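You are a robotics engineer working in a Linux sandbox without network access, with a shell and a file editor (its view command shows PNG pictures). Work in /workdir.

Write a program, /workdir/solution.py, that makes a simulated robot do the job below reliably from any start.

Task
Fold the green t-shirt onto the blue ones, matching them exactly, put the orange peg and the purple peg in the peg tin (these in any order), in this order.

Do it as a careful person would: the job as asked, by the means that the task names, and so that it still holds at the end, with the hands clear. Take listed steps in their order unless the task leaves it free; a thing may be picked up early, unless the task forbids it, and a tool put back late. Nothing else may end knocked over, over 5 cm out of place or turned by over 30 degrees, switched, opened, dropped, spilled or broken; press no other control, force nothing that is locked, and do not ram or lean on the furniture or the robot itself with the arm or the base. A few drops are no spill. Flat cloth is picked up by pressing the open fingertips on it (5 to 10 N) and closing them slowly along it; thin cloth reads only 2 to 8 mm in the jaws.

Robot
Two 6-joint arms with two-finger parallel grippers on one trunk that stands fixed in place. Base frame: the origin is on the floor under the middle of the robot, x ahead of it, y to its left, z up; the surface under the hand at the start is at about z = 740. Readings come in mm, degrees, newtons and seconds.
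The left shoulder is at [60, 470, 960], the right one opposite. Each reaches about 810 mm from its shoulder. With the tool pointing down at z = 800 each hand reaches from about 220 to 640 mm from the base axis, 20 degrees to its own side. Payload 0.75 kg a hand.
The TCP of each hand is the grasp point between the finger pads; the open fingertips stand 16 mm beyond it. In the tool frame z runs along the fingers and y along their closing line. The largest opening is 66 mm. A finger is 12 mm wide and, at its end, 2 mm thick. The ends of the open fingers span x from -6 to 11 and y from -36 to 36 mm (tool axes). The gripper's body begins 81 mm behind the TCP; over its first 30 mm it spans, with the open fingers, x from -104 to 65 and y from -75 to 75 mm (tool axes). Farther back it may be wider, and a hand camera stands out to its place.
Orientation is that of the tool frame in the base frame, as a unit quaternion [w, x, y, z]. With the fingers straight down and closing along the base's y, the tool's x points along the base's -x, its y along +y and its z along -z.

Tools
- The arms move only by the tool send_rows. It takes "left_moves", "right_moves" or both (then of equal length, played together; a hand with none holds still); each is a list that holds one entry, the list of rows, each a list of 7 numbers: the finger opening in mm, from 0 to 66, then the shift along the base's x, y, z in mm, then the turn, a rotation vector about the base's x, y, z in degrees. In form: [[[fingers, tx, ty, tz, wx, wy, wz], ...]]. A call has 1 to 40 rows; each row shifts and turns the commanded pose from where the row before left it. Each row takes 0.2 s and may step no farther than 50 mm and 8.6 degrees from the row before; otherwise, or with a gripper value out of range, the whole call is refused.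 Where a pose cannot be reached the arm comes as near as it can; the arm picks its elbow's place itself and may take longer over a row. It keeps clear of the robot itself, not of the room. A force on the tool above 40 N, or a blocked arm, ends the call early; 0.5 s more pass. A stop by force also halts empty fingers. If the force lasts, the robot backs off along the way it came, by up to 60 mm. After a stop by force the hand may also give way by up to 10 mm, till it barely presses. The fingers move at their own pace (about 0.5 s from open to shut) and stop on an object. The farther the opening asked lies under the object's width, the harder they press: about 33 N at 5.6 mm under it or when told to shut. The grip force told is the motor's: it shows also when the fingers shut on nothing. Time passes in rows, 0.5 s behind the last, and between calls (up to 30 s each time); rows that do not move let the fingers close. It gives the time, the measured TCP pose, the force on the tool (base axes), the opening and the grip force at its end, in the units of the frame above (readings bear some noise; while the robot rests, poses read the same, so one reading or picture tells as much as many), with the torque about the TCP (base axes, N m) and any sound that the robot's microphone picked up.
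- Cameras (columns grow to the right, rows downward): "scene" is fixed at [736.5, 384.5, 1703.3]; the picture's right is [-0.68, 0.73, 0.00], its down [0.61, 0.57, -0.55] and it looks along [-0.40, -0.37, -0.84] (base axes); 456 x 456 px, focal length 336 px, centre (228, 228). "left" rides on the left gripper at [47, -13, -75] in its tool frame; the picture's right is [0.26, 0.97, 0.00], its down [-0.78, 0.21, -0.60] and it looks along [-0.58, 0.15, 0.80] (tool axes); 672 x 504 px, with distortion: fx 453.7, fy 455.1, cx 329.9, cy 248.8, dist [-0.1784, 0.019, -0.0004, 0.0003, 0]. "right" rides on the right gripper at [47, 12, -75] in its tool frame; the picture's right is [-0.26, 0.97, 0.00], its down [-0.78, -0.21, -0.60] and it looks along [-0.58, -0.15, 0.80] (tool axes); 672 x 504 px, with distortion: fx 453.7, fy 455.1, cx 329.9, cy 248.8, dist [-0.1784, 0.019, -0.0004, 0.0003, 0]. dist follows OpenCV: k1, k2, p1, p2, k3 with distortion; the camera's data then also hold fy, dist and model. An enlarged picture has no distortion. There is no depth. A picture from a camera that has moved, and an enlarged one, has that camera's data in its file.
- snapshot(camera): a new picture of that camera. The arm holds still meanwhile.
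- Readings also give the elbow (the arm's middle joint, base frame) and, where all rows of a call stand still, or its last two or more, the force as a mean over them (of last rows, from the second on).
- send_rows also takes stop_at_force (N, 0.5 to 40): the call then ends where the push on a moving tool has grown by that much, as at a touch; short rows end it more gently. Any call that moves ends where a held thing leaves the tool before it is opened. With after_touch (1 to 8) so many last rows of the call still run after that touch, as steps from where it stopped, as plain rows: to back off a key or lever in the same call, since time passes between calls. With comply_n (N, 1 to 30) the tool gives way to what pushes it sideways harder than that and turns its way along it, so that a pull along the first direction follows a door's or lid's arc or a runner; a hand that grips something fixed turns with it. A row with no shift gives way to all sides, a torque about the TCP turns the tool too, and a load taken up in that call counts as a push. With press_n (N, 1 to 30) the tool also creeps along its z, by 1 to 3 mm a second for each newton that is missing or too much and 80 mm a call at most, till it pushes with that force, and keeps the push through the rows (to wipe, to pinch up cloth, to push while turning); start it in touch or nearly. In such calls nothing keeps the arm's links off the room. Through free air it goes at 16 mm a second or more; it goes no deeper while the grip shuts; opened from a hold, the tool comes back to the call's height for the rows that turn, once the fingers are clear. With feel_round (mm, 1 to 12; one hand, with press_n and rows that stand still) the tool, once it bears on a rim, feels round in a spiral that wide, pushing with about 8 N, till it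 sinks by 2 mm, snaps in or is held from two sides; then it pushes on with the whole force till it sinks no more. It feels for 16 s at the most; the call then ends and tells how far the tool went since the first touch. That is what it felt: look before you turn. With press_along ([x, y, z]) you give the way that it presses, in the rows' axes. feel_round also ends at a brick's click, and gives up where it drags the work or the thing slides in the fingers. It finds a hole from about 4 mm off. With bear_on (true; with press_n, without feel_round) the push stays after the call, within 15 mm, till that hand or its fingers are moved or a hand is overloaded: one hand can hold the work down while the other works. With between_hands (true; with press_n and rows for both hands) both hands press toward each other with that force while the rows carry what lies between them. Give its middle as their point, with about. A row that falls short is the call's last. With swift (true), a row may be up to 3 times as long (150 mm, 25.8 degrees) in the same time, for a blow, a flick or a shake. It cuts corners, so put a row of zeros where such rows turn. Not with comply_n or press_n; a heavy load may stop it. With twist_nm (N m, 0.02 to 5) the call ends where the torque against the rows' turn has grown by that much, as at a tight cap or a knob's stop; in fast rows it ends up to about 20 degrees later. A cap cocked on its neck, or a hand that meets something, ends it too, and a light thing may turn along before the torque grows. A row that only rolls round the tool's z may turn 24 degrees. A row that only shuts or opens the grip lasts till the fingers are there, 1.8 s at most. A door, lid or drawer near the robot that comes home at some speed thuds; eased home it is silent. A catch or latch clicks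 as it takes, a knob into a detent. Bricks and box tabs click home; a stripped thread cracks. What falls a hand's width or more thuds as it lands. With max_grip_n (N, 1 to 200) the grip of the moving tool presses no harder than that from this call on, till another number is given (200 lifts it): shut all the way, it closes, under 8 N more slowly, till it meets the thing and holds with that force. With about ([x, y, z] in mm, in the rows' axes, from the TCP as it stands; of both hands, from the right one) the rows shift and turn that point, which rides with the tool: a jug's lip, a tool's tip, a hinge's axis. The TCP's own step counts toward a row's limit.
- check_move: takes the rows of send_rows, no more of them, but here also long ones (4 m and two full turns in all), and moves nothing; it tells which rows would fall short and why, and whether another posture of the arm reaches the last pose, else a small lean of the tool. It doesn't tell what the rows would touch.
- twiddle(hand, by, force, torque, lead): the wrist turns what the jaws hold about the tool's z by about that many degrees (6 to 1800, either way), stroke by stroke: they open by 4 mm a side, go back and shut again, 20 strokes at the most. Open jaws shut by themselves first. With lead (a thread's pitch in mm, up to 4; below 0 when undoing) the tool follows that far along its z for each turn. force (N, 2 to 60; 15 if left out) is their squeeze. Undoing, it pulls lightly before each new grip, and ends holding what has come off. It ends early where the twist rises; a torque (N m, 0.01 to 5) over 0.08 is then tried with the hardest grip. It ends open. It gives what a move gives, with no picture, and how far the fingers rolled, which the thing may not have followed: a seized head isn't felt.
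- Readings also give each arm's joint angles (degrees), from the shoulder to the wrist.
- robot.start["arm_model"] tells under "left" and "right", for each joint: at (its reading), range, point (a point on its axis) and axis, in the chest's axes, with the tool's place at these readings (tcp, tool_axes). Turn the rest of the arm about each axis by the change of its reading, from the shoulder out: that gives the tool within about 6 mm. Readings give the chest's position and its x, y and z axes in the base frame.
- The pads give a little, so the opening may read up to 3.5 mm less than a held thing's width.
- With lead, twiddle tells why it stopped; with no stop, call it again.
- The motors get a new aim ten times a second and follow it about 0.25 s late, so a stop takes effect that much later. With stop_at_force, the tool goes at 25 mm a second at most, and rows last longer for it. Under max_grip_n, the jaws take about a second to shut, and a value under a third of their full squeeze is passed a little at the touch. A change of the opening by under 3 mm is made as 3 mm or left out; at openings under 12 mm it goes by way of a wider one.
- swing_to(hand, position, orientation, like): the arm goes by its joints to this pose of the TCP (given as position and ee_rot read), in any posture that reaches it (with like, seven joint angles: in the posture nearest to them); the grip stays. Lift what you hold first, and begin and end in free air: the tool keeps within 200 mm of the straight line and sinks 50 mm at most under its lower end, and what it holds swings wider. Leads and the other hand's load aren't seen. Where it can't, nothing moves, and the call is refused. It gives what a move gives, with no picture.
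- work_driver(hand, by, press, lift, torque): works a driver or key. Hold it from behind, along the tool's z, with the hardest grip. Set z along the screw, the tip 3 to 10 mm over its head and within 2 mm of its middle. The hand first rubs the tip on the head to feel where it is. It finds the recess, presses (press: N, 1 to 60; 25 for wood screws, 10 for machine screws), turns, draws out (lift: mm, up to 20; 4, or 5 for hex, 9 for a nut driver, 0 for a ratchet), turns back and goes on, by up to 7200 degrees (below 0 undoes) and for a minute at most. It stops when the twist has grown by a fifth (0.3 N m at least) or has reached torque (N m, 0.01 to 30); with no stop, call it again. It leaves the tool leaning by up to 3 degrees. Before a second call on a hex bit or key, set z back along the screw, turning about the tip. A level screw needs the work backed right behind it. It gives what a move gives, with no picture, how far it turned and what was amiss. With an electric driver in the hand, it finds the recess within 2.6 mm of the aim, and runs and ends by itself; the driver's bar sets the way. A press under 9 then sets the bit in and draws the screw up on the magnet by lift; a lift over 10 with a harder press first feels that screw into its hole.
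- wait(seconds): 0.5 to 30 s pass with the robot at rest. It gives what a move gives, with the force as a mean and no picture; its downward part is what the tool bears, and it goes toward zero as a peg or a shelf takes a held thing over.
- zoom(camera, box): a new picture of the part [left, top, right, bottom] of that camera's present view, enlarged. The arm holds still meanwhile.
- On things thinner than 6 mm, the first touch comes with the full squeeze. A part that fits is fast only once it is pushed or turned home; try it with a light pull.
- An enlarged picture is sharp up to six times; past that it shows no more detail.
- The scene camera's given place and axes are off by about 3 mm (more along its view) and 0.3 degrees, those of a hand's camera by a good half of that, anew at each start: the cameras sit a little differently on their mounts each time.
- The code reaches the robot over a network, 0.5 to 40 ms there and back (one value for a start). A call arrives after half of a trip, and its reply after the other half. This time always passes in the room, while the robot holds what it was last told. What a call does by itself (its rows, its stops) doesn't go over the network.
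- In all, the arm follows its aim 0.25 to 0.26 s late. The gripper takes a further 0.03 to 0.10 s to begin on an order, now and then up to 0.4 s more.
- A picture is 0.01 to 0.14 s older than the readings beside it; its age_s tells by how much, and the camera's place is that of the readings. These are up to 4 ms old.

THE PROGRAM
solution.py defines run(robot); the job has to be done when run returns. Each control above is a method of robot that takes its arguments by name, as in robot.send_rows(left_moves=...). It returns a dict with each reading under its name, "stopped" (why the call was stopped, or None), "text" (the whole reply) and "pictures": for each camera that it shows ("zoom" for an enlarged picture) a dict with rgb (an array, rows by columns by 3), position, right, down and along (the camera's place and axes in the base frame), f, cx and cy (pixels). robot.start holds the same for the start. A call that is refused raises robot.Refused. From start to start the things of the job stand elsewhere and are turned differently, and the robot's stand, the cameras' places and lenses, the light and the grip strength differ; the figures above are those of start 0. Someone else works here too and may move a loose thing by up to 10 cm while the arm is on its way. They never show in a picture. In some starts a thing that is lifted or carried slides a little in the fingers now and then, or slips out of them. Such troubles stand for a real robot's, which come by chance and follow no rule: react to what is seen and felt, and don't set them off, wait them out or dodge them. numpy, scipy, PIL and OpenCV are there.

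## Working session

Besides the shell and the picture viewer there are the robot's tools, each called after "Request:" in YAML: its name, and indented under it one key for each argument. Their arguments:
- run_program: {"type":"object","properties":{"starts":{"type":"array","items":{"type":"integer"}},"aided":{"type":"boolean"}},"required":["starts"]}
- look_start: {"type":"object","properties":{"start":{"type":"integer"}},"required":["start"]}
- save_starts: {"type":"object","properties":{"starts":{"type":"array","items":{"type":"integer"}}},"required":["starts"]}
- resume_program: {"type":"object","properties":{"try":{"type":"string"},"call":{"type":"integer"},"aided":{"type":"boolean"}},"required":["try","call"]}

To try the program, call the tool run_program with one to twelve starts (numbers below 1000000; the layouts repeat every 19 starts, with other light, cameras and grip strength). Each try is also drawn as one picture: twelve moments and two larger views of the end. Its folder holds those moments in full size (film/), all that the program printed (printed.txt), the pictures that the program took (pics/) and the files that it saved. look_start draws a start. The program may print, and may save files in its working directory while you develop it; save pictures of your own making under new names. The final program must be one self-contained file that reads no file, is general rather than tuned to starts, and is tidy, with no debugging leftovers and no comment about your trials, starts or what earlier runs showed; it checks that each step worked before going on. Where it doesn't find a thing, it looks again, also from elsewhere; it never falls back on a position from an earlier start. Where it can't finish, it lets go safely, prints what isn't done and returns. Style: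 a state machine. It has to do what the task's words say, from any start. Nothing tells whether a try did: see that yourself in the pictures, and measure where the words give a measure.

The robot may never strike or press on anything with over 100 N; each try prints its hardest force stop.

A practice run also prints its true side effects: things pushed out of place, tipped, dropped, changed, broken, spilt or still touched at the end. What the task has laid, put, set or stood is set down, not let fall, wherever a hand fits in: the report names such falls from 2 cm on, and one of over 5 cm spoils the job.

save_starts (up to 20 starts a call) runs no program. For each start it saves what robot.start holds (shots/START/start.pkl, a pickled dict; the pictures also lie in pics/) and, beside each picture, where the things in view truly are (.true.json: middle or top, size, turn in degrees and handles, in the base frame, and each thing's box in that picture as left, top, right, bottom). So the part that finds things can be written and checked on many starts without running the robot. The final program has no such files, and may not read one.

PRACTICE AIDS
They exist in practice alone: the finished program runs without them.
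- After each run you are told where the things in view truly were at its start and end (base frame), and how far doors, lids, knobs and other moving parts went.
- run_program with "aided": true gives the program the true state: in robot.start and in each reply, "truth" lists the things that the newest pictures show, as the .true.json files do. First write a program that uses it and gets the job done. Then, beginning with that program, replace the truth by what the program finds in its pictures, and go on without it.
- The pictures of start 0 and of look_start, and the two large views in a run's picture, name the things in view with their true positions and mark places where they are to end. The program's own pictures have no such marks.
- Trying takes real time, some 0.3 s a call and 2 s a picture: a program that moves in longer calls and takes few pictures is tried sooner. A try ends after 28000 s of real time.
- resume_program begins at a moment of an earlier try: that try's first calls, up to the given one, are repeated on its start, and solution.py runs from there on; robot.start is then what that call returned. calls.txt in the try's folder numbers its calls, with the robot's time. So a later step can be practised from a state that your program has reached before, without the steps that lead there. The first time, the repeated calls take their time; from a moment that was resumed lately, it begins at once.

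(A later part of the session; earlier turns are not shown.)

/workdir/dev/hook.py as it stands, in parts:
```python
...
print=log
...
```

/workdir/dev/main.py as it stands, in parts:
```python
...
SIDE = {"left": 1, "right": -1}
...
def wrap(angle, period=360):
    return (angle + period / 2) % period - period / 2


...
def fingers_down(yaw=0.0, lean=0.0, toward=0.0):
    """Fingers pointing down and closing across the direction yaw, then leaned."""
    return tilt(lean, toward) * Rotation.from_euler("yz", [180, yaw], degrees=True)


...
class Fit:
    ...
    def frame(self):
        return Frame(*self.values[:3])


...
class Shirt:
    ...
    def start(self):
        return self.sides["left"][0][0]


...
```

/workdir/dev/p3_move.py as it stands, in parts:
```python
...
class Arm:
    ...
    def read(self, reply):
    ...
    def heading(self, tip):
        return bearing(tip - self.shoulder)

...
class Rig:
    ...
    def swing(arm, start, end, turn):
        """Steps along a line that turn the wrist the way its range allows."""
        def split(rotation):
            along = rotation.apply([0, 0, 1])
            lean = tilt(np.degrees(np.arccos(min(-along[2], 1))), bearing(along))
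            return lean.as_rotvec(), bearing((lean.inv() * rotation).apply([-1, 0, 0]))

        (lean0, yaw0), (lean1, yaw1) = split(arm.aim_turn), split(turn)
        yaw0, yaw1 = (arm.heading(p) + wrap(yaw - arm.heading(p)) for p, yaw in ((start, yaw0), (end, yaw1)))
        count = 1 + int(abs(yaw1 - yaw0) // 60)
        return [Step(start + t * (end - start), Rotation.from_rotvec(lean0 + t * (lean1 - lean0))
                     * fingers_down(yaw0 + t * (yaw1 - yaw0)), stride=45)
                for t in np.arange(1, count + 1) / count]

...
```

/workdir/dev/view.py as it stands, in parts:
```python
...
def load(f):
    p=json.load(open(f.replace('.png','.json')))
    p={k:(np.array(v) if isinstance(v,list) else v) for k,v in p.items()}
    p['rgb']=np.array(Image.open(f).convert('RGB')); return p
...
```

```bash
cd /workdir && cat dev/p4_job.py dev/hook.py dev/e.py dev/mk.sh
```

```text
# ---------------------------------------------------------------- the job

PEGS = ("orange", "purple")
SHIRT_REGION = (150, 760, -480, 320)
STRIP_REGION = (160, 720, -290, 290)
PILE_REGION = (150, 600, -760, -220)
TIN_REGION = (360, 800, -700, -180)
PEG_REGIONS = ((150, 700, -160, 580), (150, 760, -720, -100))
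FOLDING_PLACE = spot(196, -10)   # of the hem's middle: both hands reach every fold from here
RELAY = spot(340, 0)             # both hands reach a peg that lies here
SLEEVE_GRIP = (336.0, 228.0)     # u, v
PEG_CARRY = 38.0

P = dict(du=10, hem_end=450, hem_lift=0.65, hem_bite=33, slip=3, hem_z=35, grab="A", pin=False, lean=35, bite=38, lay=60, end_v=-12)


class State(Enum):
    CLEAR_PEGS = auto()
    CENTRE_SHIRT = auto()
    FOLD_RIGHT = auto()
    FOLD_LEFT = auto()
    FOLD_HEM = auto()
    STACK = auto()
    SQUARE_UP = auto()
    FETCH_PEG = auto()
    STOW_PEG = auto()
    DONE = auto()


class Job:
    """The state machine. Each state's method does one step, checks it and names the next state."""

    MOST_VISITS = 8

    def __init__(self, robot):
        self.rig = Rig(robot)
        self.shirt = None
        self.pile = None
        self.stacked = False
        self.pegs_left = list(PEGS)

    def run(self, state=State.CLEAR_PEGS):
        visits = Counter()
        while state is not State.DONE:
            visits[state] += 1
            if visits[state] > self.MOST_VISITS:
                raise Trouble(f"the step {state.name} does not succeed")
            state = getattr(self, state.name.lower())()

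    # ---- finding things

    def views(self, region, height):
        """Views of a region: from the scene camera, then from a hand that looks down on it."""
        self.rig.park(region)
        yield self.rig.scene_view(region, height)
        x, y = np.mean(region[:2]), np.mean(region[2:])
        hand = "left" if y > 0 else "right"
        quarter = (region[3] - region[2]) / 4
        for across in (0, quarter, -quarter):
            tip = spot(np.clip(x - 110, 310, 450), SIDE[hand] * max(SIDE[hand] * (y + across), 20), 250)
            self.rig.travel(hand, tip, fingers_down(0, 18, 180), opening=66)
            yield self.rig.hand_view(hand, region, height)

    def find(self, name, see, regions, height):
        for region in regions:
            for view in self.views(region, height):
                found = see(view)
                if found is not None:
                    return found
        raise Trouble(f"the {name} is not to be seen")

    def find_open_shirt(self):
        frame = self.find("open shirt", see_open_shirt, [SHIRT_REGION], 3)
        self.shirt = Shirt(frame, {hand: OPEN_SIDE for hand in SIDE})

    def find_folded(self, folded, halved=False):
        def see(view):
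            shirt, fit = see_folded(view, self.shirt.frame, folded, halved)
            return (shirt, fit) if fit.hold > 40 else None
        self.shirt, fit = self.find("shirt", see, [STRIP_REGION], 12 if halved else 6)
        return fit

    def find_peg(self, colour):
        return self.find(colour + " peg", lambda view: see_peg(view, colour), PEG_REGIONS, 8)

    # ---- making room

    def pull_needed(self):
        """The shift that brings the open shirt within reach of both hands, if it isn't."""
        pull = FOLDING_PLACE - self.shirt.frame.at(0, 0)
        pull[1] -= 330 * np.sin(np.radians(self.shirt.frame.yaw))
        return pull if np.abs(pull).max() > 18 else np.zeros(3)

    def room_for(self, peg):
        """How far a peg lies from where the shirt is pulled and its sleeve taken."""
        pull = self.pull_needed()
        points = peg.to_base([(u, 0) for u in (-44, -22, 0, 22, 44)])
        gaps = [from_polygon(points, self.shirt.outline() + t * pull[:2])[0].min()
                for t in np.linspace(0, 1, 6)]
        finger = self.shirt.frame.at(SLEEVE_GRIP[0], SLEEVE_GRIP[1] + 46) + pull
        return min(*gaps, np.linalg.norm(points - finger[:2], axis=1).min() - 12)

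    def clear_pegs(self):
        self.find_open_shirt()
        pegs = {colour: self.find_peg(colour) for colour in PEGS}
        for colour, peg in pegs.items():
            if self.room_for(peg) < 24:
                other = next(p for c, p in pegs.items() if c != colour)
                places = [Frame(x, y, peg.yaw) for x in range(300, 580, 30) for y in range(240, 540, 30)]
                places = [p for p in places if self.room_for(p) > 60
                          and np.hypot(p.x - other.x, p.y - other.y) > 125]
                place = min(places, key=lambda p: np.hypot(p.x - peg.x, p.y - peg.y))
                if self.pick_peg("left", colour, peg, [self.shirt.outline(), other.to_base(PEG.outline)]):
                    self.set_peg("left", place.at(0, 0))
                return State.CLEAR_PEGS
        return State.CENTRE_SHIRT

    def centre_shirt(self):
        """Slide the shirt by its leading part, under the fingertips of one hand."""
        pull = self.pull_needed()
        if not pull.any():
            return State.FOLD_RIGHT
        start = self.shirt.frame.at(SHIRT_MIDDLE, 0) + 130 * pull / np.linalg.norm(pull)
        hand = "left" if start[1] > -70 else "right"
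        arm = self.rig.arm[hand]
        self.rig.travel(hand, start + 45 * UP, fingers_down(arm.heading(start)), opening=50)
        self.touch_down(hand, start)
        self.rig.move(hand, Step(arm.aim + pull * (1 + 6 / np.linalg.norm(pull)), stride=14), press=5)
        self.rig.move(hand, Step(np.r_[arm.tip[:2], TABLE + 60], stride=20))
        return State.CLEAR_PEGS

    # ---- handling cloth

    def touch_down(self, hand, tip):
        self.rig.move(hand, Step(tip + 20 * UP, stride=20), Step(tip + 7 * UP, rows=2))
        self.rig.move(hand, Step(rows=5), press=6)

    def aim_at_edge(self, hand, tip, turn, opening, outline, height):
        """Hover over tip, and return by how much the hand's camera finds the cloth elsewhere."""
        self.rig.travel(hand, tip + 65 * UP, turn, opening)
        self.rig.move(hand, Step(tip + 40 * UP, rows=2), settle=True)
        shift = see_shift(self.rig.hand_view(hand, around(tip, 65), height), outline)
        return np.zeros(3) if shift is None else np.r_[shift, 0]

    def pinch(self, hand, grip, inward, yaw, opening, lean=0.0):
        """Pin the cloth at grip with one finger and sweep its edge up with the other.

        Returns where the grip was made, or None if the jaws came up empty.
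        """
        arm, turn = self.rig.arm[hand], fingers_down(yaw, lean, inward)
        back = -np.cos(np.radians(lean)) * way(inward) + np.sin(np.radians(lean)) * UP
        grip = grip + self.aim_at_edge(hand, grip + back * opening / 2, turn, opening,
                                       self.shirt.outline(), 5)
        self.touch_down(hand, grip + back * opening / 2)
        shut = arm.aim - back * opening / 2
        self.rig.move(hand, Step(shut + back * 6.5, opening=13, rows=3), Step(shut, opening=0),
                      Step(rows=2), press=None if lean > 10 else 6)
        if self.holds_cloth(hand):
            return grip
        self.rig.move(hand, Step(opening=25), Step(grip + 50 * UP))
        return None

    def holds_cloth(self, hand):
        return self.rig.arm[hand].width > 0.6

    def fold_side(self, hand):
        """Carry a sleeve over the body; that side of the shirt follows it."""
        frame, side, arm = self.shirt.frame, SIDE[hand], self.rig.arm[hand]
        u, v = SLEEVE_GRIP
        inward = frame.yaw - side * 90
        grip = self.pinch(hand, frame.at(u, side * v), inward, frame.yaw, opening=46)
        if grip is None:
            return
        frame = frame.shifted(grip - frame.at(u, side * v))
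        crease = FOLDED_WIDTH / 2
        radius = v - crease - 5
        arc = []
        for angle in np.radians(np.arange(30, 181, 30)):
            done = (1 - np.cos(angle)) / 2
            arc.append(Step(frame.at(u + P["du"] * done, side * (crease + radius * np.cos(angle)),
                                     4 + 18 * done + 0.7 * radius * np.sin(angle)), stride=25))
        self.rig.move(hand, *arc)
        beyond = arm.aim + 25 * way(inward)
        self.rig.move(hand, Step(opening=35), Step(), Step(beyond, stride=15),
                      Step(beyond + 70 * UP - 30 * way(arm.heading(beyond))))

    def fold_right(self):
        self.fold_side("right")
        self.find_folded(["right"])
        return State.FOLD_LEFT

    def fold_left(self):
        self.fold_side("left")
        self.find_folded(["right", "left"])
        return State.FOLD_HEM

    def fold_hem(self):
        """Take both edges near the hem and turn that half over like a page, rolling the wrists."""
        shirt, frame = self.shirt, self.shirt.frame
        u = max(70.0, 268 - frame.x)
        grips = {}
        for hand in ("right", "left"):
            inward = frame.yaw - SIDE[hand] * 90
            for deeper in (0, 8, 8):
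                grips[hand] = self.pinch(hand, frame.at(u, shirt.edge(hand, u)) + (P["hem_bite"] + deeper) * way(inward),
                                         inward, frame.yaw, opening=54 + deeper, lean=5)
                if grips[hand] is not None:
                    break
            else:
                raise Trouble("the shirt's edge cannot be picked up")
            grips[hand] = grips[hand] - P["slip"] * way(inward)
            self.rig.move(hand, Step(grips[hand] + 12 * UP, fingers_down(frame.yaw, 40, inward)))
        radius = P["hem_end"] / 2 - u
        across = shirt.centre(SHIRT_LENGTH - u) - shirt.centre(u)
        arcs = {hand: [] for hand in grips}
        for angle in range(15, 181, 15):
            done, rad = angle / 180, np.radians(angle)
            shift = (frame.at(radius * (1 - np.cos(rad)), across * done) - frame.at(0, 0)
                     + (12 + (P["hem_z"] - 12) * done + P["hem_lift"] * radius * np.sin(rad)) * UP)
            for hand, grip in grips.items():
                side = SIDE[hand]
                arcs[hand].append(Step(grip + shift, fingers_down(
                    frame.yaw + side * 170 * done, 40 + 5 * done, frame.yaw - side * 90)))
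        self.rig.play(arcs)
        out = {hand: way(frame.yaw + SIDE[hand] * 90) for hand in grips}
        self.rig.play({hand: [Step(opening=24), Step(),
                              Step(self.rig.arm[hand].aim + 45 * out[hand] + 18 * UP, stride=15),
                              Step(self.rig.arm[hand].aim + 80 * out[hand] + 90 * UP)] for hand in grips})
        self.find_folded(["right", "left"], halved=True)
        return State.STACK

    def stack(self):
        """Take the folded shirt by its right edge and turn it over onto the pile, face up."""
        self.pile = self.find("pile", see_pile, [PILE_REGION], 25)
        shirt, frame, arm = self.shirt, self.shirt.frame, self.rig.arm["right"]
        u = (shirt.start + SHIRT_LENGTH) / 2
        inward, width, lean, bite = frame.yaw + 90, shirt.width(u), P["lean"], P["bite"]
        edge = frame.at(u, shirt.edge("right", u))
        if P["pin"]:
            pin = frame.at(u, 35, 12)
            self.rig.travel("left", pin + 55 * UP, fingers_down(frame.yaw, 30, inward + 180), opening=0)
            self.touch_down("left", pin)
        if P["grab"] == "A":
            grip = self.pinch("right", edge + bite * way(inward), inward, frame.yaw, opening=66, lean=lean)
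        else:
            turn = fingers_down(frame.yaw, lean, inward)
            up = np.cos(np.radians(lean)) * way(inward) + np.sin(np.radians(lean)) * UP
            tip = edge - 14 * way(inward) + 31 * up
            tip = tip + self.aim_at_edge("right", tip, turn, 60, shirt.outline(), 5)
            self.touch_down("right", tip)
            self.rig.move("right", Step(arm.aim + (14 + bite) * way(inward), stride=10), press=4)
            self.rig.move("right", Step(arm.aim - 8 * UP, opening=13, rows=3), Step(opening=0), Step(rows=2))
        if P["pin"]:
            left = self.rig.arm["left"]
            self.rig.move("left", Step(left.tip + 60 * UP + 20 * way(inward)), Step(left.tip + 150 * UP + 200 * way(inward + 15)))
        self.note("grabbed")
        hang = width - 25
        top = edge + 50 * way(inward) + 60 * way(180) + (hang + 15) * UP
        self.rig.move("right", Step(edge + 45 * way(inward) + 50 * UP, stride=20),
                      Step(top, fingers_down(frame.yaw, 20, inward), stride=25),
                      Step(top + 70 * UP - 90 * way(inward) + 50 * way(180), fingers_down(frame.yaw), stride=25))
        self.note("lifted")
        pile = self.pile
        self.rig.move("right", Step(pile.at(0, -width / 2 + 15, 42 + hang + 45), fingers_down(pile.yaw), stride=25), settle=True)
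        self.note("over")
        arc = []
        for angle in (115, 135, 150, 165, 180):
            rad = np.radians(angle)
            arc.append(Step(pile.at(0, -width / 2 - (width + P["end_v"]) * np.cos(rad), 42 + 18 + (hang - 10) * np.sin(rad)),
                            fingers_down(pile.yaw, min(P["lay"], angle - 90), pile.yaw - 90), stride=20))
        self.rig.move("right", *arc)
        self.note("laid")
        out = way(pile.yaw + 90)
        self.rig.move("right", Step(opening=25), Step(), Step(arm.aim + 55 * out + 12 * UP, stride=15),
                      Step(arm.aim + 90 * out + 100 * UP))
        return State.SQUARE_UP

    def note(self, name):
        pass

    def square_up(self):
        region = around(self.pile.at(0, 0), 190)
        self.rig.park(region)
        guess = Frame(*self.pile.at(FOLDED_LENGTH / 2 - SHIRT_LENGTH, 0)[:2], self.pile.yaw)
        see_folded(self.rig.scene_view(region, 58), guess, ["right", "left"], halved=True)
        self.stacked = True
        return State.FETCH_PEG

    # ---- handling pegs

    def peg_grip(self, hand, peg, obstacles):
        """Where along a peg, and with what turn, the hand takes it with most room."""
        def room(along):
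            fingers = peg.to_base([(along, v) for v in (-24, 24)])
            gaps = [from_polygon(fingers, outline)[0].min() for outline in obstacles]
            return min(*gaps, peg.at(along, 0)[0] - BODY_FRONT - 35, 20) - abs(along) / 10

        tip = peg.at(max((0, -10, 10, -20, 20), key=room), 0, 3)
        heading = self.rig.arm[hand].heading(tip)
        yaw = heading + wrap(peg.yaw - heading, 180)
        turns = [fingers_down(yaw, lean, 180) for lean in (0, 8, 16, 24)]
        return tip, next((turn for turn in turns if clears_body(tip, turn)), turns[-1])

    def holds_peg(self, hand):
        return 9 < self.rig.arm[hand].width < 26

    def pick_peg(self, hand, colour, peg, obstacles=()):
        """Take a peg up off the table. False if it is no longer there or was missed."""
        arm = self.rig.arm[hand]
        for _ in range(4):
            tip, turn = self.peg_grip(hand, peg, obstacles)
            self.rig.travel(hand, tip + 75 * UP, turn, opening=46)
            self.rig.move(hand, Step(tip + 50 * UP, rows=2), settle=True)
            seen = see_peg(self.rig.hand_view(hand, around(tip, 150), 8), colour)
            if seen is None:
                return False
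            moved = np.hypot(seen.x - peg.x, seen.y - peg.y) > 20 or abs(wrap(seen.yaw - peg.yaw, 180)) > 15
            peg = seen
            if not moved:
                break
        tip, turn = self.peg_grip(hand, peg, obstacles)
        self.rig.move(hand, Step(tip + 30 * UP, turn, rows=2), Step(tip + 10 * UP, rows=2), Step(tip, rows=2))
        self.rig.move(hand, Step(opening=0), Step())
        if self.holds_peg(hand):
            clear = np.r_[max(tip[0], 270), tip[1:]]
            self.rig.move(hand, Step(tip + 12 * UP, rows=2), Step(clear + 12 * UP, stride=20),
                          Step(clear + PEG_CARRY * UP, rows=2))
        if self.holds_peg(hand):
            return True
        self.rig.move(hand, Step(opening=46), Step(arm.aim + 70 * UP))
        return False

    def set_peg(self, hand, place):
        """Carry the peg low to a place on the table and set it down there."""
        arm = self.rig.arm[hand]
        self.rig.move(hand, Step(place + PEG_CARRY * UP, stride=30), settle=True)
        if self.holds_peg(hand):
            self.rig.move(hand, Step(place + 12 * UP, rows=2), Step(place + UP, rows=3))
        self.rig.move(hand, Step(opening=40), Step(arm.aim + 80 * UP, stride=25))

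    def fetch_peg(self):
        """Bring the next peg to where the right hand reaches it."""
        if not self.pegs_left:
            self.rig.park(TIN_REGION)
            return State.DONE
        colour = self.pegs_left[0]
        peg = self.find_peg(colour)
        if np.linalg.norm((peg.at(0, 0) - self.rig.arm["right"].shoulder)[:2]) < 590:
            return State.STOW_PEG
        if self.pick_peg("left", colour, peg):
            self.set_peg("left", RELAY)
        return State.FETCH_PEG

    def stow_peg(self):
        """Set the next peg down in the tin, lengthwise, each peg on its own side."""
        colour, arm = self.pegs_left[0], self.rig.arm["right"]
        tin = self.find("tin", see_tin, [TIN_REGION], 30)
        if not self.pick_peg("right", colour, self.find_peg(colour)):
            return State.FETCH_PEG
        across = 12 if colour == PEGS[0] else -12
        self.rig.move("right", Step(spot(520, -150, PEG_CARRY), stride=30))
        for _ in range(4):
            heading = arm.heading(tin.at(0, 0))
            yaw = heading + wrap(tin.yaw - heading, 180)
            self.rig.travel("right", tin.at(0, across, 75), fingers_down(yaw), height=75)
            seen = see_tin(self.rig.hand_view("right", around(tin.at(0, 0), 170), 45))
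            if seen is None:
                tin = self.find("tin", see_tin, [TIN_REGION], 30)
                continue
            seen.yaw = tin.yaw + wrap(seen.yaw - tin.yaw, 180)
            moved = np.hypot(seen.x - tin.x, seen.y - tin.y) > 20 or abs(seen.yaw - tin.yaw) > 12
            tin = seen
            if not moved:
                break
        yaw += wrap(tin.yaw - yaw, 180)
        self.rig.move("right", Step(tin.at(0, across, 58), fingers_down(yaw), rows=2), settle=True)
        self.rig.move("right", Step(tin.at(0, across, 22), stride=12), Step(tin.at(0, across, 7), rows=3))
        self.rig.move("right", Step(opening=26), Step(arm.aim + 90 * UP, stride=20))
        self.rig.hand_view("right", around(tin.at(0, 0), 100), 12)
        self.pegs_left.pop(0)
        return State.FETCH_PEG


def run(robot):
    job = Job(robot)
    try:
        job.run()
    except (Trouble, robot.Refused) as trouble:
        print("Not finished:", trouble)

# ======== dev hooks
import os, re, pickle, glob, time, traceback, json
from PIL import Image
np.set_printoptions(precision=0, suppress=True, linewidth=200)
START=int(re.search(r'start(\d+)',os.getcwd()).group(1)); VAR=START//19
LOG=open('log.txt','w'); CLOCK=[0.]; TRUTH={}; NV=[0]; JOB=[None]
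def log(*a): LOG.write(f'{CLOCK[0]:6.1f} '+' '.join(map(str,a))+'\n'); LOG.flush()
print=log
class Spy:
    def __init__(s,robot): s.r=robot; s.start=robot.start; s.Refused=robot.Refused; s.n=0; s.take(s.start)
    def take(s,r):
        CLOCK[0]=r.get('clock',CLOCK[0]); s.last=r; seen={}
        for o in r.get('truth') or []:
            if o['name'] not in seen or o.get('centre',[0,0,0])[2]>seen[o['name']].get('centre',[0,0,0])[2]: seen[o['name']]=o
        TRUTH.update(seen); return r
    def __getattr__(s,k):
        f=getattr(s.r,k)
        def g(**kw): s.n+=1; return s.take(f(**kw))
        return g
def wrapf(obj,name,after):
    f=getattr(obj,name) if not isinstance(obj,dict) else obj[name]
    def g(*a,**k):
        r=f(*a,**k); after(r,*a,**k); return r
    if isinstance(obj,dict): obj[name]=g
    else: setattr(obj,name,g)
import sys
def caller():
    f=sys._getframe(2); out=[]
    while f and len(out)<2:
        if f.f_code.co_name not in ('g','move','play','<lambda>','views','find','<dictcomp>'): out.append(f.f_code.co_name)
        f=f.f_back
    return '<'.join(out)
def _play(r,s,paths,**k):
    for h in paths:
        a=s.arm[h]; log(f"  {caller()} {h[0]} tip={a.tip} e={a.tip-a.aim} Fz={a.push:.0f} w={a.width}{' press' if k.get('press') else ''}",'' if r else 'STOP '+s.robot.last['stopped'][:130])
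wrapf(Rig,'play',_play)
def save(v,name,polys=(),pts=None):
    im=v.rgb.copy()
    for Q in polys: cv2.polylines(im,[np.int32((Q-v.corner)[:,::-1])],True,(255,255,255),1)
    if pts is not None and len(pts): q=np.int32(pts-v.corner); im[q[:,0],q[:,1]]=(255,0,255)
    NV[0]+=1; Image.fromarray(im[::-1,::-1]).save(f'top_{NV[0]:02d}_{name}.png')
def fr(f): return 'None' if f is None else f'({f.x:.0f},{f.y:.0f},{f.yaw:.1f})'
def tshirt():
    o=TRUTH.get('green t-shirt')
    return '' if not o else f"| true hem {o['own_corners'][0]} {o['own_corners'][1]} neck {o['neck']} top {o['top_z']}".replace('.0','')
def _solid(r,v,c,solid,yaws=None):
    o=TRUTH.get({'blue':'folded blue t-shirt','red':'peg tin'}.get(c,c+' peg'),{})
    log('SEE',c,'hand' if v.eye[2]<1300 else 'scene',fr(r),'| true',o.get('centre'),o.get('yaw'))
    if r is None or v.eye[2]<1300 or c=='blue': save(v,c,[v.silhouette(solid,r)] if r else [])
def _open(r,v): log('SEE open',fr(r),tshirt()); save(v,'open',[r.to_base(shirt_shape(OPEN_SIDE,OPEN_SIDE))] if r else [])
def _folded(r,v,guess,folded,halved=False):
    s,fit=r; name='end' if v.z>780 else 'half' if halved else f'fold{len(folded)}'
    log('SEE',name,fr(s.frame),f'L={451-s.start:.0f}',fit.values[4:],f'share {fit.share:.2f} hold {fit.hold:.0f}',tshirt())
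    polys=[s.outline()]
    if name=='end' and JOB[0].pile:
        p=JOB[0].pile; polys=[p.to_base(np.array([(114.5,94.5),(114.5,-94.5),(-114.5,-94.5),(-114.5,94.5)]))]
        log('   centre on pile',p.to_own(s.frame.at((451+s.start)/2,0)),f'yaw {s.frame.yaw-p.yaw:.1f}')
    save(v,name,polys if name=='end' else [])
def _shift(r,v,outline): log('SEE shift',r); save(v,'shift',[outline+(r if r is not None else 0)],shirt_rim(v))
G=globals(); wrapf(G,'see_solid',_solid); wrapf(G,'see_open_shirt',_open); wrapf(G,'see_folded',_folded); wrapf(G,'see_shift',_shift)
def _note(s,name):
    a=s.rig.arm['right']; uv=project(s.rig.scene,a.tip-[0,0,min(80,a.tip[2]-760)]); d=s.rig.scene['f']*210/np.linalg.norm(a.tip-s.rig.scene['position']); uv=np.clip(uv,d,456-d)
    r=s.rig.robot.zoom(camera='scene',box=[int(x) for x in (*(uv-d),*(uv+d))]); NV[0]+=1
    Image.fromarray(r['pictures']['zoom']['rgb']).save(f'top_{NV[0]:02d}_{name}.png'); log('NOTE',name,tshirt())
Job.note=_note
def mark(job,state):
    d=dict(clock=CLOCK[0],state=state.name,scene=job.rig.scene,arms={h:dict(a.__dict__) for h,a in job.rig.arm.items()},
           job={k:(('F',v.x,v.y,v.yaw) if isinstance(v,Frame) else ('S',v.frame.x,v.frame.y,v.frame.yaw,v.sides) if isinstance(v,Shirt) else v) for k,v in job.__dict__.items() if k!='rig'})
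    pickle.dump(d,open(f'mark_{job.rig.robot.n}.pkl','wb')); log('STATE',state.name,'call',job.rig.robot.n)
for _s in State:
    if hasattr(Job,_s.name.lower()):
        def _mk(st,f):
            def g(s):
                if st.name in STOP_AT: raise Trouble('dev stop')
                mark(s,st); return f(s)
            return g
        setattr(Job,_s.name.lower(),_mk(_s,getattr(Job,_s.name.lower())))
STOP_AT=[]; FIRST=[State.CLEAR_PEGS]
def run(robot):
    spy=Spy(robot)
    try:
        setup(); log({k:v for k,v in P.items()})
        if spy.start['clock']>0.5:
            d=min((pickle.load(open(f,'rb')) for f in glob.glob(f'/workdir/runs/{RESUME}_start{START}*/mark_*.pkl')),key=lambda d:abs(d['clock']-spy.start['clock']))
            job=Job.__new__(Job); job.rig=Rig.__new__(Rig); job.rig.robot=spy; job.rig.scene=d['scene']; job.rig.arm={}
            for h,a in d['arms'].items(): job.rig.arm[h]=Arm.__new__(Arm); job.rig.arm[h].__dict__.update(a)
            for k,v in d['job'].items():
                setattr(job,k,Frame(*v[1:]) if isinstance(v,tuple) and v[0]=='F' else Shirt(Frame(*v[1:4]),v[4]) if isinstance(v,tuple) and v[0]=='S' else v)
            FIRST[0]=State[d['state']]; log('resumed',d['clock'],d['state'])
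        else: job=Job(spy)
        JOB[0]=job; job.run(FIRST[0]); log('FINISHED')
    except Exception: log(traceback.format_exc()[-900:])
RESUME='*'
def setup():
    P.update([dict(),dict(grab='B',lean=50,bite=28),dict(grab='B',lean=50,bite=28,pin=True),dict(pin=True)][VAR%4])
cd /workdir; cat dev/p1_base.py dev/p2_see.py dev/p3_move.py dev/p4_job.py > dev/main.py; cat dev/main.py dev/hook.py dev/e.py > solution.py; python3 -m py_compile solution.py; date
```

```bash
cd /workdir && cat dev/fake.py dev/multi.py dev/vv.py; python3 - <<'E'
import pickle
s=pickle.load(open('shots/7/start.pkl','rb'))
m=s['arm_model']
for h in m:
    print(h,m[h]['at'],m[h]['range'])
E
```

```text
"""offline kinematic dry run: python3 dev/fake.py LAYOUT  (ideal arm, pictures are the start's)"""
import sys,os,pickle,builtins,copy
k=int(sys.argv[1]); d=f'/tmp/x_start{k}'; os.makedirs(d,exist_ok=True); os.chdir(d); os.system('rm -f top_* mark_*')
exec(open('/workdir/solution.py').read())
class Fake:
    class Refused(Exception): pass
    def __init__(s):
        s.start=pickle.load(open(f'/workdir/shots/{k%19}/start.pkl','rb')); s.r=dict(s.start); s.k={h:Arm(h,s.start) for h in SIDE}; s.worst=0
    def send_rows(s,**kw):
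        for h in SIDE:
            for r in kw.get(h+'_moves',[[]])[0]:
                assert np.linalg.norm(r[1:4])<=50 and np.linalg.norm(r[4:])<=8.6 and 0<=r[0]<=66,r
            if h+'_moves' in kw:
                a=JOB[0].rig.arm[h]; p,R,_=a.forward(a.aim_joints); q=Rotation.from_matrix(R).as_quat(); n=len(kw[h+'_moves'][0])
                s.r[h+'_position']=list(p); s.r[h+'_ee_rot']=[q[3],*q[:3]]; j=np.zeros(7); j[JOINTS]=a.aim_joints; s.r[h+'_joint angles']=list(j)
                s.r[h+'_width']=max(a.opening,15 if 'peg' in caller()+sys._getframe(3).f_code.co_name+sys._getframe(4).f_code.co_name+sys._getframe(5).f_code.co_name+sys._getframe(6).f_code.co_name else 3)
        s.r['clock']+=.2*n+.5; return dict(s.r)
    def zoom(s,**kw): return dict(pictures=dict(zoom=s.start['pictures']['scene']))
    def snapshot(s,camera): return dict(pictures={camera:s.start['pictures']['scene']})
_row=Arm.row
def row(s,tip,turn,o):
    q0=s.aim_joints.copy(); r=_row(s,tip,turn,o); p,R,_=s.forward(s.aim_joints); e=np.linalg.norm(p+R@FINGERTIPS-tip); er=np.degrees((Rotation.from_matrix(R)*s.within_reach(tip,turn).inv()).magnitude())
    c=tip+Rotation.from_matrix(R).apply(HAND_CORNERS); hit=((c[:,0]<190)&(c[:,2]<848)).any() or c[:,2].min()<748
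    if e>2 or er>3 or hit or np.abs(s.aim_joints-q0).max()>16: log('   !!',s.hand,tip,s.aim_joints,f'e={e:.0f} er={er:.0f} dq={np.abs(s.aim_joints-q0).max():.0f} hit={hit} low={c[:,2].min():.0f}')
    return r
Arm.row=row
Job.note=lambda s,n:None
Job.find_folded=lambda s,f,halved=False:(s.rig.park(STRIP_REGION),setattr(s,'shirt',Shirt(s.shirt.frame,{h:folded_side(222 if halved else 0,85,92) if h in f else OPEN_SIDE for h in SIDE})),Fit(np.zeros(3),1,100))[2]
see_shift=lambda v,o:np.zeros(2)
if len(sys.argv)>2: FIRST[0]=State[sys.argv[2]]
run(Fake())
import sys,glob,os,re; sys.path.insert(0,'/workdir/dev')
from view import *
runs=sorted(glob.glob('/workdir/runs/*')); n=sys.argv[1] if sys.argv[1]!='-' else os.path.basename(runs[-1])[:3]
runs=sorted(glob.glob(f'/workdir/runs/{n}_*'),key=lambda d:int(re.search(r'start(\d+)',d).group(1)))
fs=[]
for d in runs:
    P=[f for f in sorted(glob.glob(d+'/pics/*.png')) if not os.path.basename(f).startswith('000')]; T=sorted(glob.glob(d+'/top_*.png'),key=os.path.getmtime)
    try: f=eval(sys.argv[2])
    except Exception as e: print(d,e); f=[]
    fs.append(f)
m=max(map(len,fs)); fs=[x for f in fs for x in f+[np.zeros((9,10,3),np.uint8)]*(m-len(f))]
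print([os.path.basename(d) for d in runs])
sheet(fs,'/workdir/pics/v.png',w=int(sys.argv[3]) if len(sys.argv)>3 else 380,n=int(sys.argv[4]) if len(sys.argv)>4 else m)
import sys,json,time,pickle
exec(open('/workdir/dev/p1_base.py').read()+open('/workdir/dev/p2_see.py').read())
sys.path.insert(0,'/workdir/dev'); from view import sheet, load
np.set_printoptions(precision=0,suppress=True,linewidth=200)
COL=dict(wood=(120,100,60),green=(0,200,0),blue=(0,80,255),purple=(200,0,255),red=(255,0,0),orange=(255,160,0))
def show(v,polys=(),pts=None):
    c=np.zeros_like(v.rgb); im=v.rgb.copy()
    for n,k in COL.items(): c[v.colour[n]]=k
    for P,k in zip(polys,((255,255,255),(255,0,255))): cv2.polylines(im,[np.int32((P-v.corner)[:,::-1])],True,k,1)
    if pts is not None and len(pts): q=np.int32(pts-v.corner); c[q[:,0],q[:,1]]=255
    return np.hstack([im[::-1,::-1],c[::-1,::-1]])
left [44.1, 21.39, 0.0, 75.9, -0.04, 83.45, 43.94] [[-175.0, 175.0], [-104.0, 70.0], [0.0, 0.0], [2.0, 178.0], [-175.0, 175.0], [-105.0, 126.0], [-175.0, 175.0]]
right [53.02, 22.52, 0.0, 73.18, 0.03, 85.08, 52.95] [[-175.0, 175.0], [-104.0, 70.0], [0.0, 0.0], [2.0, 178.0], [-175.0, 175.0], [-105.0, 126.0], [-175.0, 175.0]]
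```

```bash
cd /workdir && python3 - <<'E'
import re
p='dev/p3_move.py'; s=open(p).read()
s=s.replace("""        yaw0, yaw1 = (arm.heading(p) + wrap(yaw - arm.heading(p)) for p, yaw in ((start, yaw0), (end, yaw1)))
""","""        rolled = arm.heading(start) + SIDE[arm.hand] * arm.aim_joints[-1]
        yaw0 = rolled + wrap(yaw0 - rolled)
        yaw1 = arm.heading(end) + wrap(yaw1 - arm.heading(end))
""")
open(p,'w').write(s)
p='dev/p4_job.py'; s=open(p).read()
s=s.replace("fingers_down(frame.yaw, 40, inward)))","fingers_down(frame.yaw, 40, inward), rows=8))")
open(p,'w').write(s)
E
sh dev/mk.sh; python3 dev/fake.py 7; grep -c '!!' /tmp/x_start7/log.txt; grep -E '!!|STATE|Trouble|Error' /tmp/x_start7/log.txt | head -50
```

```text
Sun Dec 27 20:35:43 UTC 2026
0
   0.0 STATE CLEAR_PEGS call 0
Trouble: the orange peg is not to be seen
```

```bash
cd /workdir && for k in 0 12; do python3 dev/fake.py $k; grep -E '!!|STATE|Trouble|Error' /tmp/x_start$k/log.txt | head -30; done
```

```text
   0.0 STATE CLEAR_PEGS call 0
   4.9 STATE CENTRE_SHIRT call 6
   4.9 STATE FOLD_RIGHT call 6
  20.3 STATE FOLD_LEFT call 15
  37.3 STATE FOLD_HEM call 24
  44.8    !! right [268. -73. 750.] [ 55.  29. 117.  54.  18.   6.] e=0 er=0 dq=19 hit=False low=803
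  44.8    !! right [268. -73. 751.] [ 54.  29. 120.  76.  18. -16.] e=0 er=0 dq=22 hit=False low=795
  44.8    !! right [268. -74. 751.] [ 53.  30. 122.  94.  21. -36.] e=0 er=0 dq=20 hit=False low=787
  55.2    !! left [268.  38. 751.] [ 57.  32. 113.  65.  18.  -3.] e=0 er=0 dq=21 hit=False low=795
  55.2    !! left [268.  39. 751.] [ 56.  32. 116.  86.  19. -25.] e=0 er=0 dq=21 hit=False low=787
  55.2    !! left [268.  39. 752.] [ 54.  33. 118. 102.  23. -42.] e=0 er=0 dq=17 hit=False low=778
  80.1 STATE STACK call 42
 103.5 STATE SQUARE_UP call 54
 106.2 STATE FETCH_PEG call 56
 121.7 STATE FETCH_PEG call 67
 139.6 STATE FETCH_PEG call 78
 157.5 STATE FETCH_PEG call 89
 175.4 STATE FETCH_PEG call 100
 193.3 STATE FETCH_PEG call 111
 211.2 STATE FETCH_PEG call 122
 229.1 STATE FETCH_PEG call 133
Trouble: the step FETCH_PEG does not succeed
   0.0 STATE CLEAR_PEGS call 0
  16.9 STATE CLEAR_PEGS call 15
  32.9 STATE CLEAR_PEGS call 29
  48.9 STATE CLEAR_PEGS call 43
  64.9 STATE CLEAR_PEGS call 57
  80.9 STATE CLEAR_PEGS call 71
  96.9 STATE CLEAR_PEGS call 85
 112.9 STATE CLEAR_PEGS call 99
Trouble: the step CLEAR_PEGS does not succeed
```

Request:
run_program:
  starts: [7,26,45,64,3,24,49,66]
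  aided: true

```text
start 7: the program ran to its end; ended at 278 s after 168 calls; force stops 0; side effects: none; picture: runs/016_start7/film.png
truly, at the start (base frame, mm): green t-shirt middle [435.0, -7.0, 742.0], its own corners (two of the hem, then the upper outer ends) [[203.0, -172.0, 742.0], [205.0, 161.0, 742.0], [551.0, 244.0, 743.0], [549.0, -260.0, 743.0]], the middle of its top edge [638.0, -8.0, 742.0], 100% lying open; orange peg middle [250.0, 306.0, 748.0], turned -179.0 degrees; wash tin top [619.0, -385.0, 744.0], turned -119.0 degrees; purple peg middle [396.0, 241.0, 748.0], turned -29.0 degrees; folded blue t-shirt middle [299.0, -388.0, 771.0], turned -86.0 degrees; folded blue t-shirt middle [300.0, -382.0, 750.0], turned -89.0 degrees
truly, at the end (base frame, mm): green t-shirt middle [289.0, -372.0, 798.0], its own corners (two of the hem, then the upper outer ends) [[355.0, -282.0, 769.0], [374.0, -452.0, 783.0], [359.0, -361.0, 783.0], [299.0, -426.0, 821.0]], the middle of its top edge [374.0, -371.0, 783.0], 25% lying open; orange peg middle [250.0, 306.0, 748.0], turned -179.0 degrees; wash tin top [619.0, -385.0, 744.0], turned -119.0 degrees; purple peg middle [396.0, 241.0, 748.0], turned -29.0 degrees; folded blue t-shirt middle [299.0, -388.0, 771.0], turned -86.0 degrees; folded blue t-shirt middle [300.0, -382.0, 750.0], turned -89.0 degrees; peg tin middle [619.0, -385.0, 762.0], turned -119.0 degrees

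start 26: the program ran to its end; ended at 121 s after 59 calls; force stops 0; side effects: wash tee is still touched; picture: runs/016_start26/film.png
truly, at the start (base frame, mm): green t-shirt middle [435.0, -7.0, 742.0], its own corners (two of the hem, then the upper outer ends) [[203.0, -172.0, 742.0], [205.0, 161.0, 742.0], [551.0, 244.0, 743.0], [549.0, -260.0, 743.0]], the middle of its top edge [638.0, -8.0, 742.0], 100% lying open; orange peg middle [250.0, 306.0, 748.0], turned -179.0 degrees; wash tin top [619.0, -385.0, 744.0], turned -119.0 degrees; purple peg middle [396.0, 241.0, 748.0], turned -29.0 degrees; folded blue t-shirt middle [299.0, -388.0, 771.0], turned -86.0 degrees; folded blue t-shirt middle [300.0, -382.0, 750.0], turned -89.0 degrees
truly, at the end (base frame, mm): green t-shirt middle [291.0, -552.0, 1076.0], its own corners (two of the hem, then the upper outer ends) [[375.0, -601.0, 1121.0], [384.0, -537.0, 935.0], [304.0, -543.0, 1137.0], [294.0, -558.0, 1006.0]], the middle of its top edge [379.0, -564.0, 1056.0], 10% lying open; orange peg middle [250.0, 306.0, 748.0], turned -179.0 degrees; wash tin top [619.0, -385.0, 744.0], turned -119.0 degrees; purple peg middle [396.0, 241.0, 748.0], turned -29.0 degrees; folded blue t-shirt middle [299.0, -388.0, 771.0], turned -86.0 degrees; folded blue t-shirt middle [300.0, -382.0, 750.0], turned -89.0 degrees

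start 45: the program ran to its end; ended at 268 s after 158 calls; force stops 0; side effects: none; picture: runs/016_start45/film.png
truly, at the start (base frame, mm): green t-shirt middle [435.0, -7.0, 742.0], its own corners (two of the hem, then the upper outer ends) [[203.0, -172.0, 742.0], [205.0, 161.0, 742.0], [551.0, 244.0, 743.0], [549.0, -260.0, 743.0]], the middle of its top edge [638.0, -8.0, 742.0], 100% lying open; orange peg middle [250.0, 306.0, 748.0], turned -179.0 degrees; wash tin top [619.0, -385.0, 744.0], turned -119.0 degrees; purple peg middle [396.0, 241.0, 748.0], turned -29.0 degrees; folded blue t-shirt middle [299.0, -388.0, 771.0], turned -86.0 degrees; folded blue t-shirt middle [300.0, -382.0, 750.0], turned -89.0 degrees
truly, at the end (base frame, mm): green t-shirt middle [297.0, -330.0, 792.0], its own corners (two of the hem, then the upper outer ends) [[389.0, -282.0, 751.0], [366.0, -406.0, 783.0], [315.0, -274.0, 771.0], [311.0, -386.0, 811.0]], the middle of its top edge [386.0, -336.0, 783.0], 23% lying open; orange peg middle [603.0, -374.0, 752.0], turned -110.0 degrees; wash tin top [625.0, -388.0, 744.0], turned -119.0 degrees; purple peg middle [634.0, -392.0, 752.0], turned 57.0 degrees; folded blue t-shirt middle [299.0, -388.0, 771.0], turned -86.0 degrees; folded blue t-shirt middle [300.0, -382.0, 750.0], turned -89.0 degrees; peg tin middle [625.0, -388.0, 762.0], turned -119.0 degrees

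start 64: the program ran to its end; ended at 285 s after 166 calls; force stops 0; side effects: none; picture: runs/016_start64/film.png
truly, at the start (base frame, mm): green t-shirt middle [435.0, -7.0, 742.0], its own corners (two of the hem, then the upper outer ends) [[203.0, -172.0, 742.0], [204.0, 161.0, 742.0], [551.0, 245.0, 743.0], [549.0, -260.0, 743.0]], the middle of its top edge [638.0, -8.0, 742.0], 100% lying open; orange peg middle [250.0, 306.0, 748.0], turned -179.0 degrees; wash tin top [619.0, -385.0, 744.0], turned -119.0 degrees; purple peg middle [396.0, 241.0, 748.0], turned -29.0 degrees; folded blue t-shirt middle [300.0, -388.0, 771.0], turned -86.0 degrees; folded blue t-shirt middle [300.0, -382.0, 750.0], turned -89.0 degrees; peg tin middle [619.0, -385.0, 762.0], turned -119.0 degrees
truly, at the end (base frame, mm): green t-shirt middle [300.0, -343.0, 799.0], its own corners (two of the hem, then the upper outer ends) [[367.0, -312.0, 785.0], [394.0, -451.0, 784.0], [313.0, -279.0, 787.0], [317.0, -392.0, 797.0]], the middle of its top edge [391.0, -347.0, 793.0], 24% lying open; orange peg middle [604.0, -377.0, 752.0], turned -122.0 degrees; wash tin top [623.0, -387.0, 744.0], turned -121.0 degrees; purple peg middle [631.0, -393.0, 752.0], turned 57.0 degrees; folded blue t-shirt middle [300.0, -388.0, 771.0], turned -86.0 degrees; folded blue t-shirt middle [300.0, -382.0, 750.0], turned -89.0 degrees; peg tin middle [623.0, -387.0, 762.0], turned -121.0 degrees

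start 3: the program ran to its end; ended at 293 s after 173 calls; force stops 1, the hardest at 51 N; side effects: none; picture: runs/016_start3/film.png
truly, at the start (base frame, mm): green t-shirt middle [417.0, -95.0, 742.0], its own corners (two of the hem, then the upper outer ends) [[182.0, -257.0, 742.0], [189.0, 76.0, 742.0], [537.0, 155.0, 743.0], [527.0, -350.0, 743.0]], the middle of its top edge [620.0, -99.0, 742.0], 100% lying open; orange peg middle [329.0, 299.0, 748.0], turned -3.0 degrees; wash tin top [598.0, -514.0, 744.0], turned -73.0 degrees; purple peg middle [210.0, 186.0, 748.0], turned -177.0 degrees; folded blue t-shirt middle [308.0, -574.0, 771.0], turned -90.0 degrees; folded blue t-shirt middle [306.0, -572.0, 750.0], turned -93.0 degrees
truly, at the end (base frame, mm): green t-shirt middle [313.0, -550.0, 800.0], its own corners (two of the hem, then the upper outer ends) [[376.0, -459.0, 744.0], [356.0, -567.0, 789.0], [340.0, -500.0, 783.0], [314.0, -605.0, 815.0]], the middle of its top edge [402.0, -558.0, 783.0], 23% lying open; orange peg middle [614.0, -510.0, 752.0], turned -73.0 degrees; wash tin top [596.0, -512.0, 744.0], turned -73.0 degrees; purple peg middle [584.0, -515.0, 752.0], turned 109.0 degrees; folded blue t-shirt middle [308.0, -574.0, 771.0], turned -90.0 degrees; folded blue t-shirt middle [306.0, -572.0, 750.0], turned -93.0 degrees; peg tin middle [596.0, -512.0, 762.0], turned -73.0 degrees; potted basil middle [797.0, -810.0, 822.0], turned -90.0 degrees

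start 24: the program ran to its end; ended at 312 s after 178 calls; force stops 1, the hardest at 48 N; side effects: none; picture: runs/016_start24/film.png
truly, at the start (base frame, mm): green t-shirt middle [413.0, -120.0, 742.0], its own corners (two of the hem, then the upper outer ends) [[181.0, -287.0, 742.0], [182.0, 46.0, 742.0], [528.0, 132.0, 743.0], [528.0, -373.0, 743.0]], the middle of its top edge [616.0, -120.0, 742.0], 100% lying open; orange peg middle [336.0, 382.0, 748.0], turned -137.0 degrees; wash tin top [509.0, -520.0, 744.0], turned -89.0 degrees; purple peg middle [229.0, 132.0, 748.0], turned -179.0 degrees; folded blue t-shirt middle [299.0, -535.0, 771.0], turned -96.0 degrees; folded blue t-shirt middle [297.0, -537.0, 750.0], turned -98.0 degrees; peg tin middle [509.0, -520.0, 762.0], turned -89.0 degrees
truly, at the end (base frame, mm): green t-shirt middle [310.0, -481.0, 791.0], its own corners (two of the hem, then the upper outer ends) [[396.0, -451.0, 756.0], [333.0, -580.0, 783.0], [332.0, -432.0, 782.0], [324.0, -524.0, 795.0]], the middle of its top edge [392.0, -505.0, 783.0], 25% lying open; orange peg middle [527.0, -509.0, 752.0], turned -88.0 degrees; wash tin top [497.0, -518.0, 744.0], turned -87.0 degrees; purple peg middle [487.0, -517.0, 752.0], turned 98.0 degrees; peg tin middle [497.0, -518.0, 762.0], turned -87.0 degrees; folded blue t-shirt middle [299.0, -535.0, 771.0], turned -96.0 degrees; folded blue t-shirt middle [297.0, -537.0, 750.0], turned -98.0 degrees; potted basil middle [797.0, -810.0, 822.0], turned -90.0 degrees

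start 49: the program ran to its end; ended at 114 s after 83 calls; force stops 1, the hardest at 47 N; side effects: none; picture: runs/016_start49/film.png
truly, at the start (base frame, mm): green t-shirt middle [463.0, -70.0, 742.0], its own corners (two of the hem, then the upper outer ends) [[231.0, -237.0, 742.0], [232.0, 96.0, 742.0], [578.0, 182.0, 743.0], [578.0, -323.0, 743.0]], the middle of its top edge [666.0, -70.0, 742.0], 100% lying open; orange peg middle [402.0, 181.0, 748.0], turned -123.0 degrees; wash tin top [607.0, -446.0, 744.0], turned -70.0 degrees; purple peg middle [568.0, 286.0, 748.0], turned 64.0 degrees; folded blue t-shirt middle [346.0, -487.0, 771.0], turned -89.0 degrees; folded blue t-shirt middle [344.0, -484.0, 750.0], turned -91.0 degrees; peg tin middle [607.0, -446.0, 762.0], turned -70.0 degrees
truly, at the end (base frame, mm): green t-shirt middle [437.0, -4.0, 748.0], its own corners (two of the hem, then the upper outer ends) [[211.0, -67.0, 747.0], [221.0, 51.0, 750.0], [557.0, -55.0, 754.0], [541.0, 29.0, 758.0]], the middle of its top edge [635.0, 2.0, 742.0], 47% lying open; orange peg middle [417.0, 273.0, 748.0], turned -123.0 degrees; wash tin top [607.0, -446.0, 744.0], turned -70.0 degrees; purple peg middle [565.0, 390.0, 748.0], turned 63.0 degrees; folded blue t-shirt middle [344.0, -484.0, 750.0], turned -91.0 degrees; folded blue t-shirt middle [346.0, -487.0, 771.0], turned -89.0 degrees

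start 66: the program ran to its end; ended at 300 s after 167 calls; force stops 0; side effects: none; picture: runs/016_start66/film.png
truly, at the start (base frame, mm): green t-shirt middle [440.0, -43.0, 742.0], its own corners (two of the hem, then the upper outer ends) [[214.0, -217.0, 742.0], [203.0, 116.0, 742.0], [547.0, 213.0, 743.0], [562.0, -291.0, 742.0]], the middle of its top edge [643.0, -36.0, 742.0], 100% lying open; orange peg middle [298.0, 201.0, 748.0], turned 174.0 degrees; wash tin top [655.0, -368.0, 744.0], turned -78.0 degrees; purple peg middle [581.0, 346.0, 748.0], turned 45.0 degrees; folded blue t-shirt middle [343.0, -493.0, 771.0], turned -91.0 degrees; folded blue t-shirt middle [341.0, -492.0, 750.0], turned -94.0 degrees
truly, at the end (base frame, mm): green t-shirt middle [534.0, -25.0, 754.0], its own corners (two of the hem, then the upper outer ends) [[658.0, -99.0, 742.0], [635.0, 35.0, 764.0], [541.0, -92.0, 759.0], [544.0, 0.0, 752.0]], the middle of its top edge [637.0, -26.0, 742.0], 27% lying open; orange peg middle [674.0, -357.0, 752.0], turned 98.0 degrees; wash tin top [648.0, -369.0, 744.0], turned -80.0 degrees; purple peg middle [640.0, -359.0, 752.0], turned -82.0 degrees; folded blue t-shirt middle [343.0, -493.0, 771.0], turned -91.0 degrees; folded blue t-shirt middle [341.0, -492.0, 750.0], turned -94.0 degrees; peg tin middle [648.0, -369.0, 762.0], turned -80.0 degrees
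```

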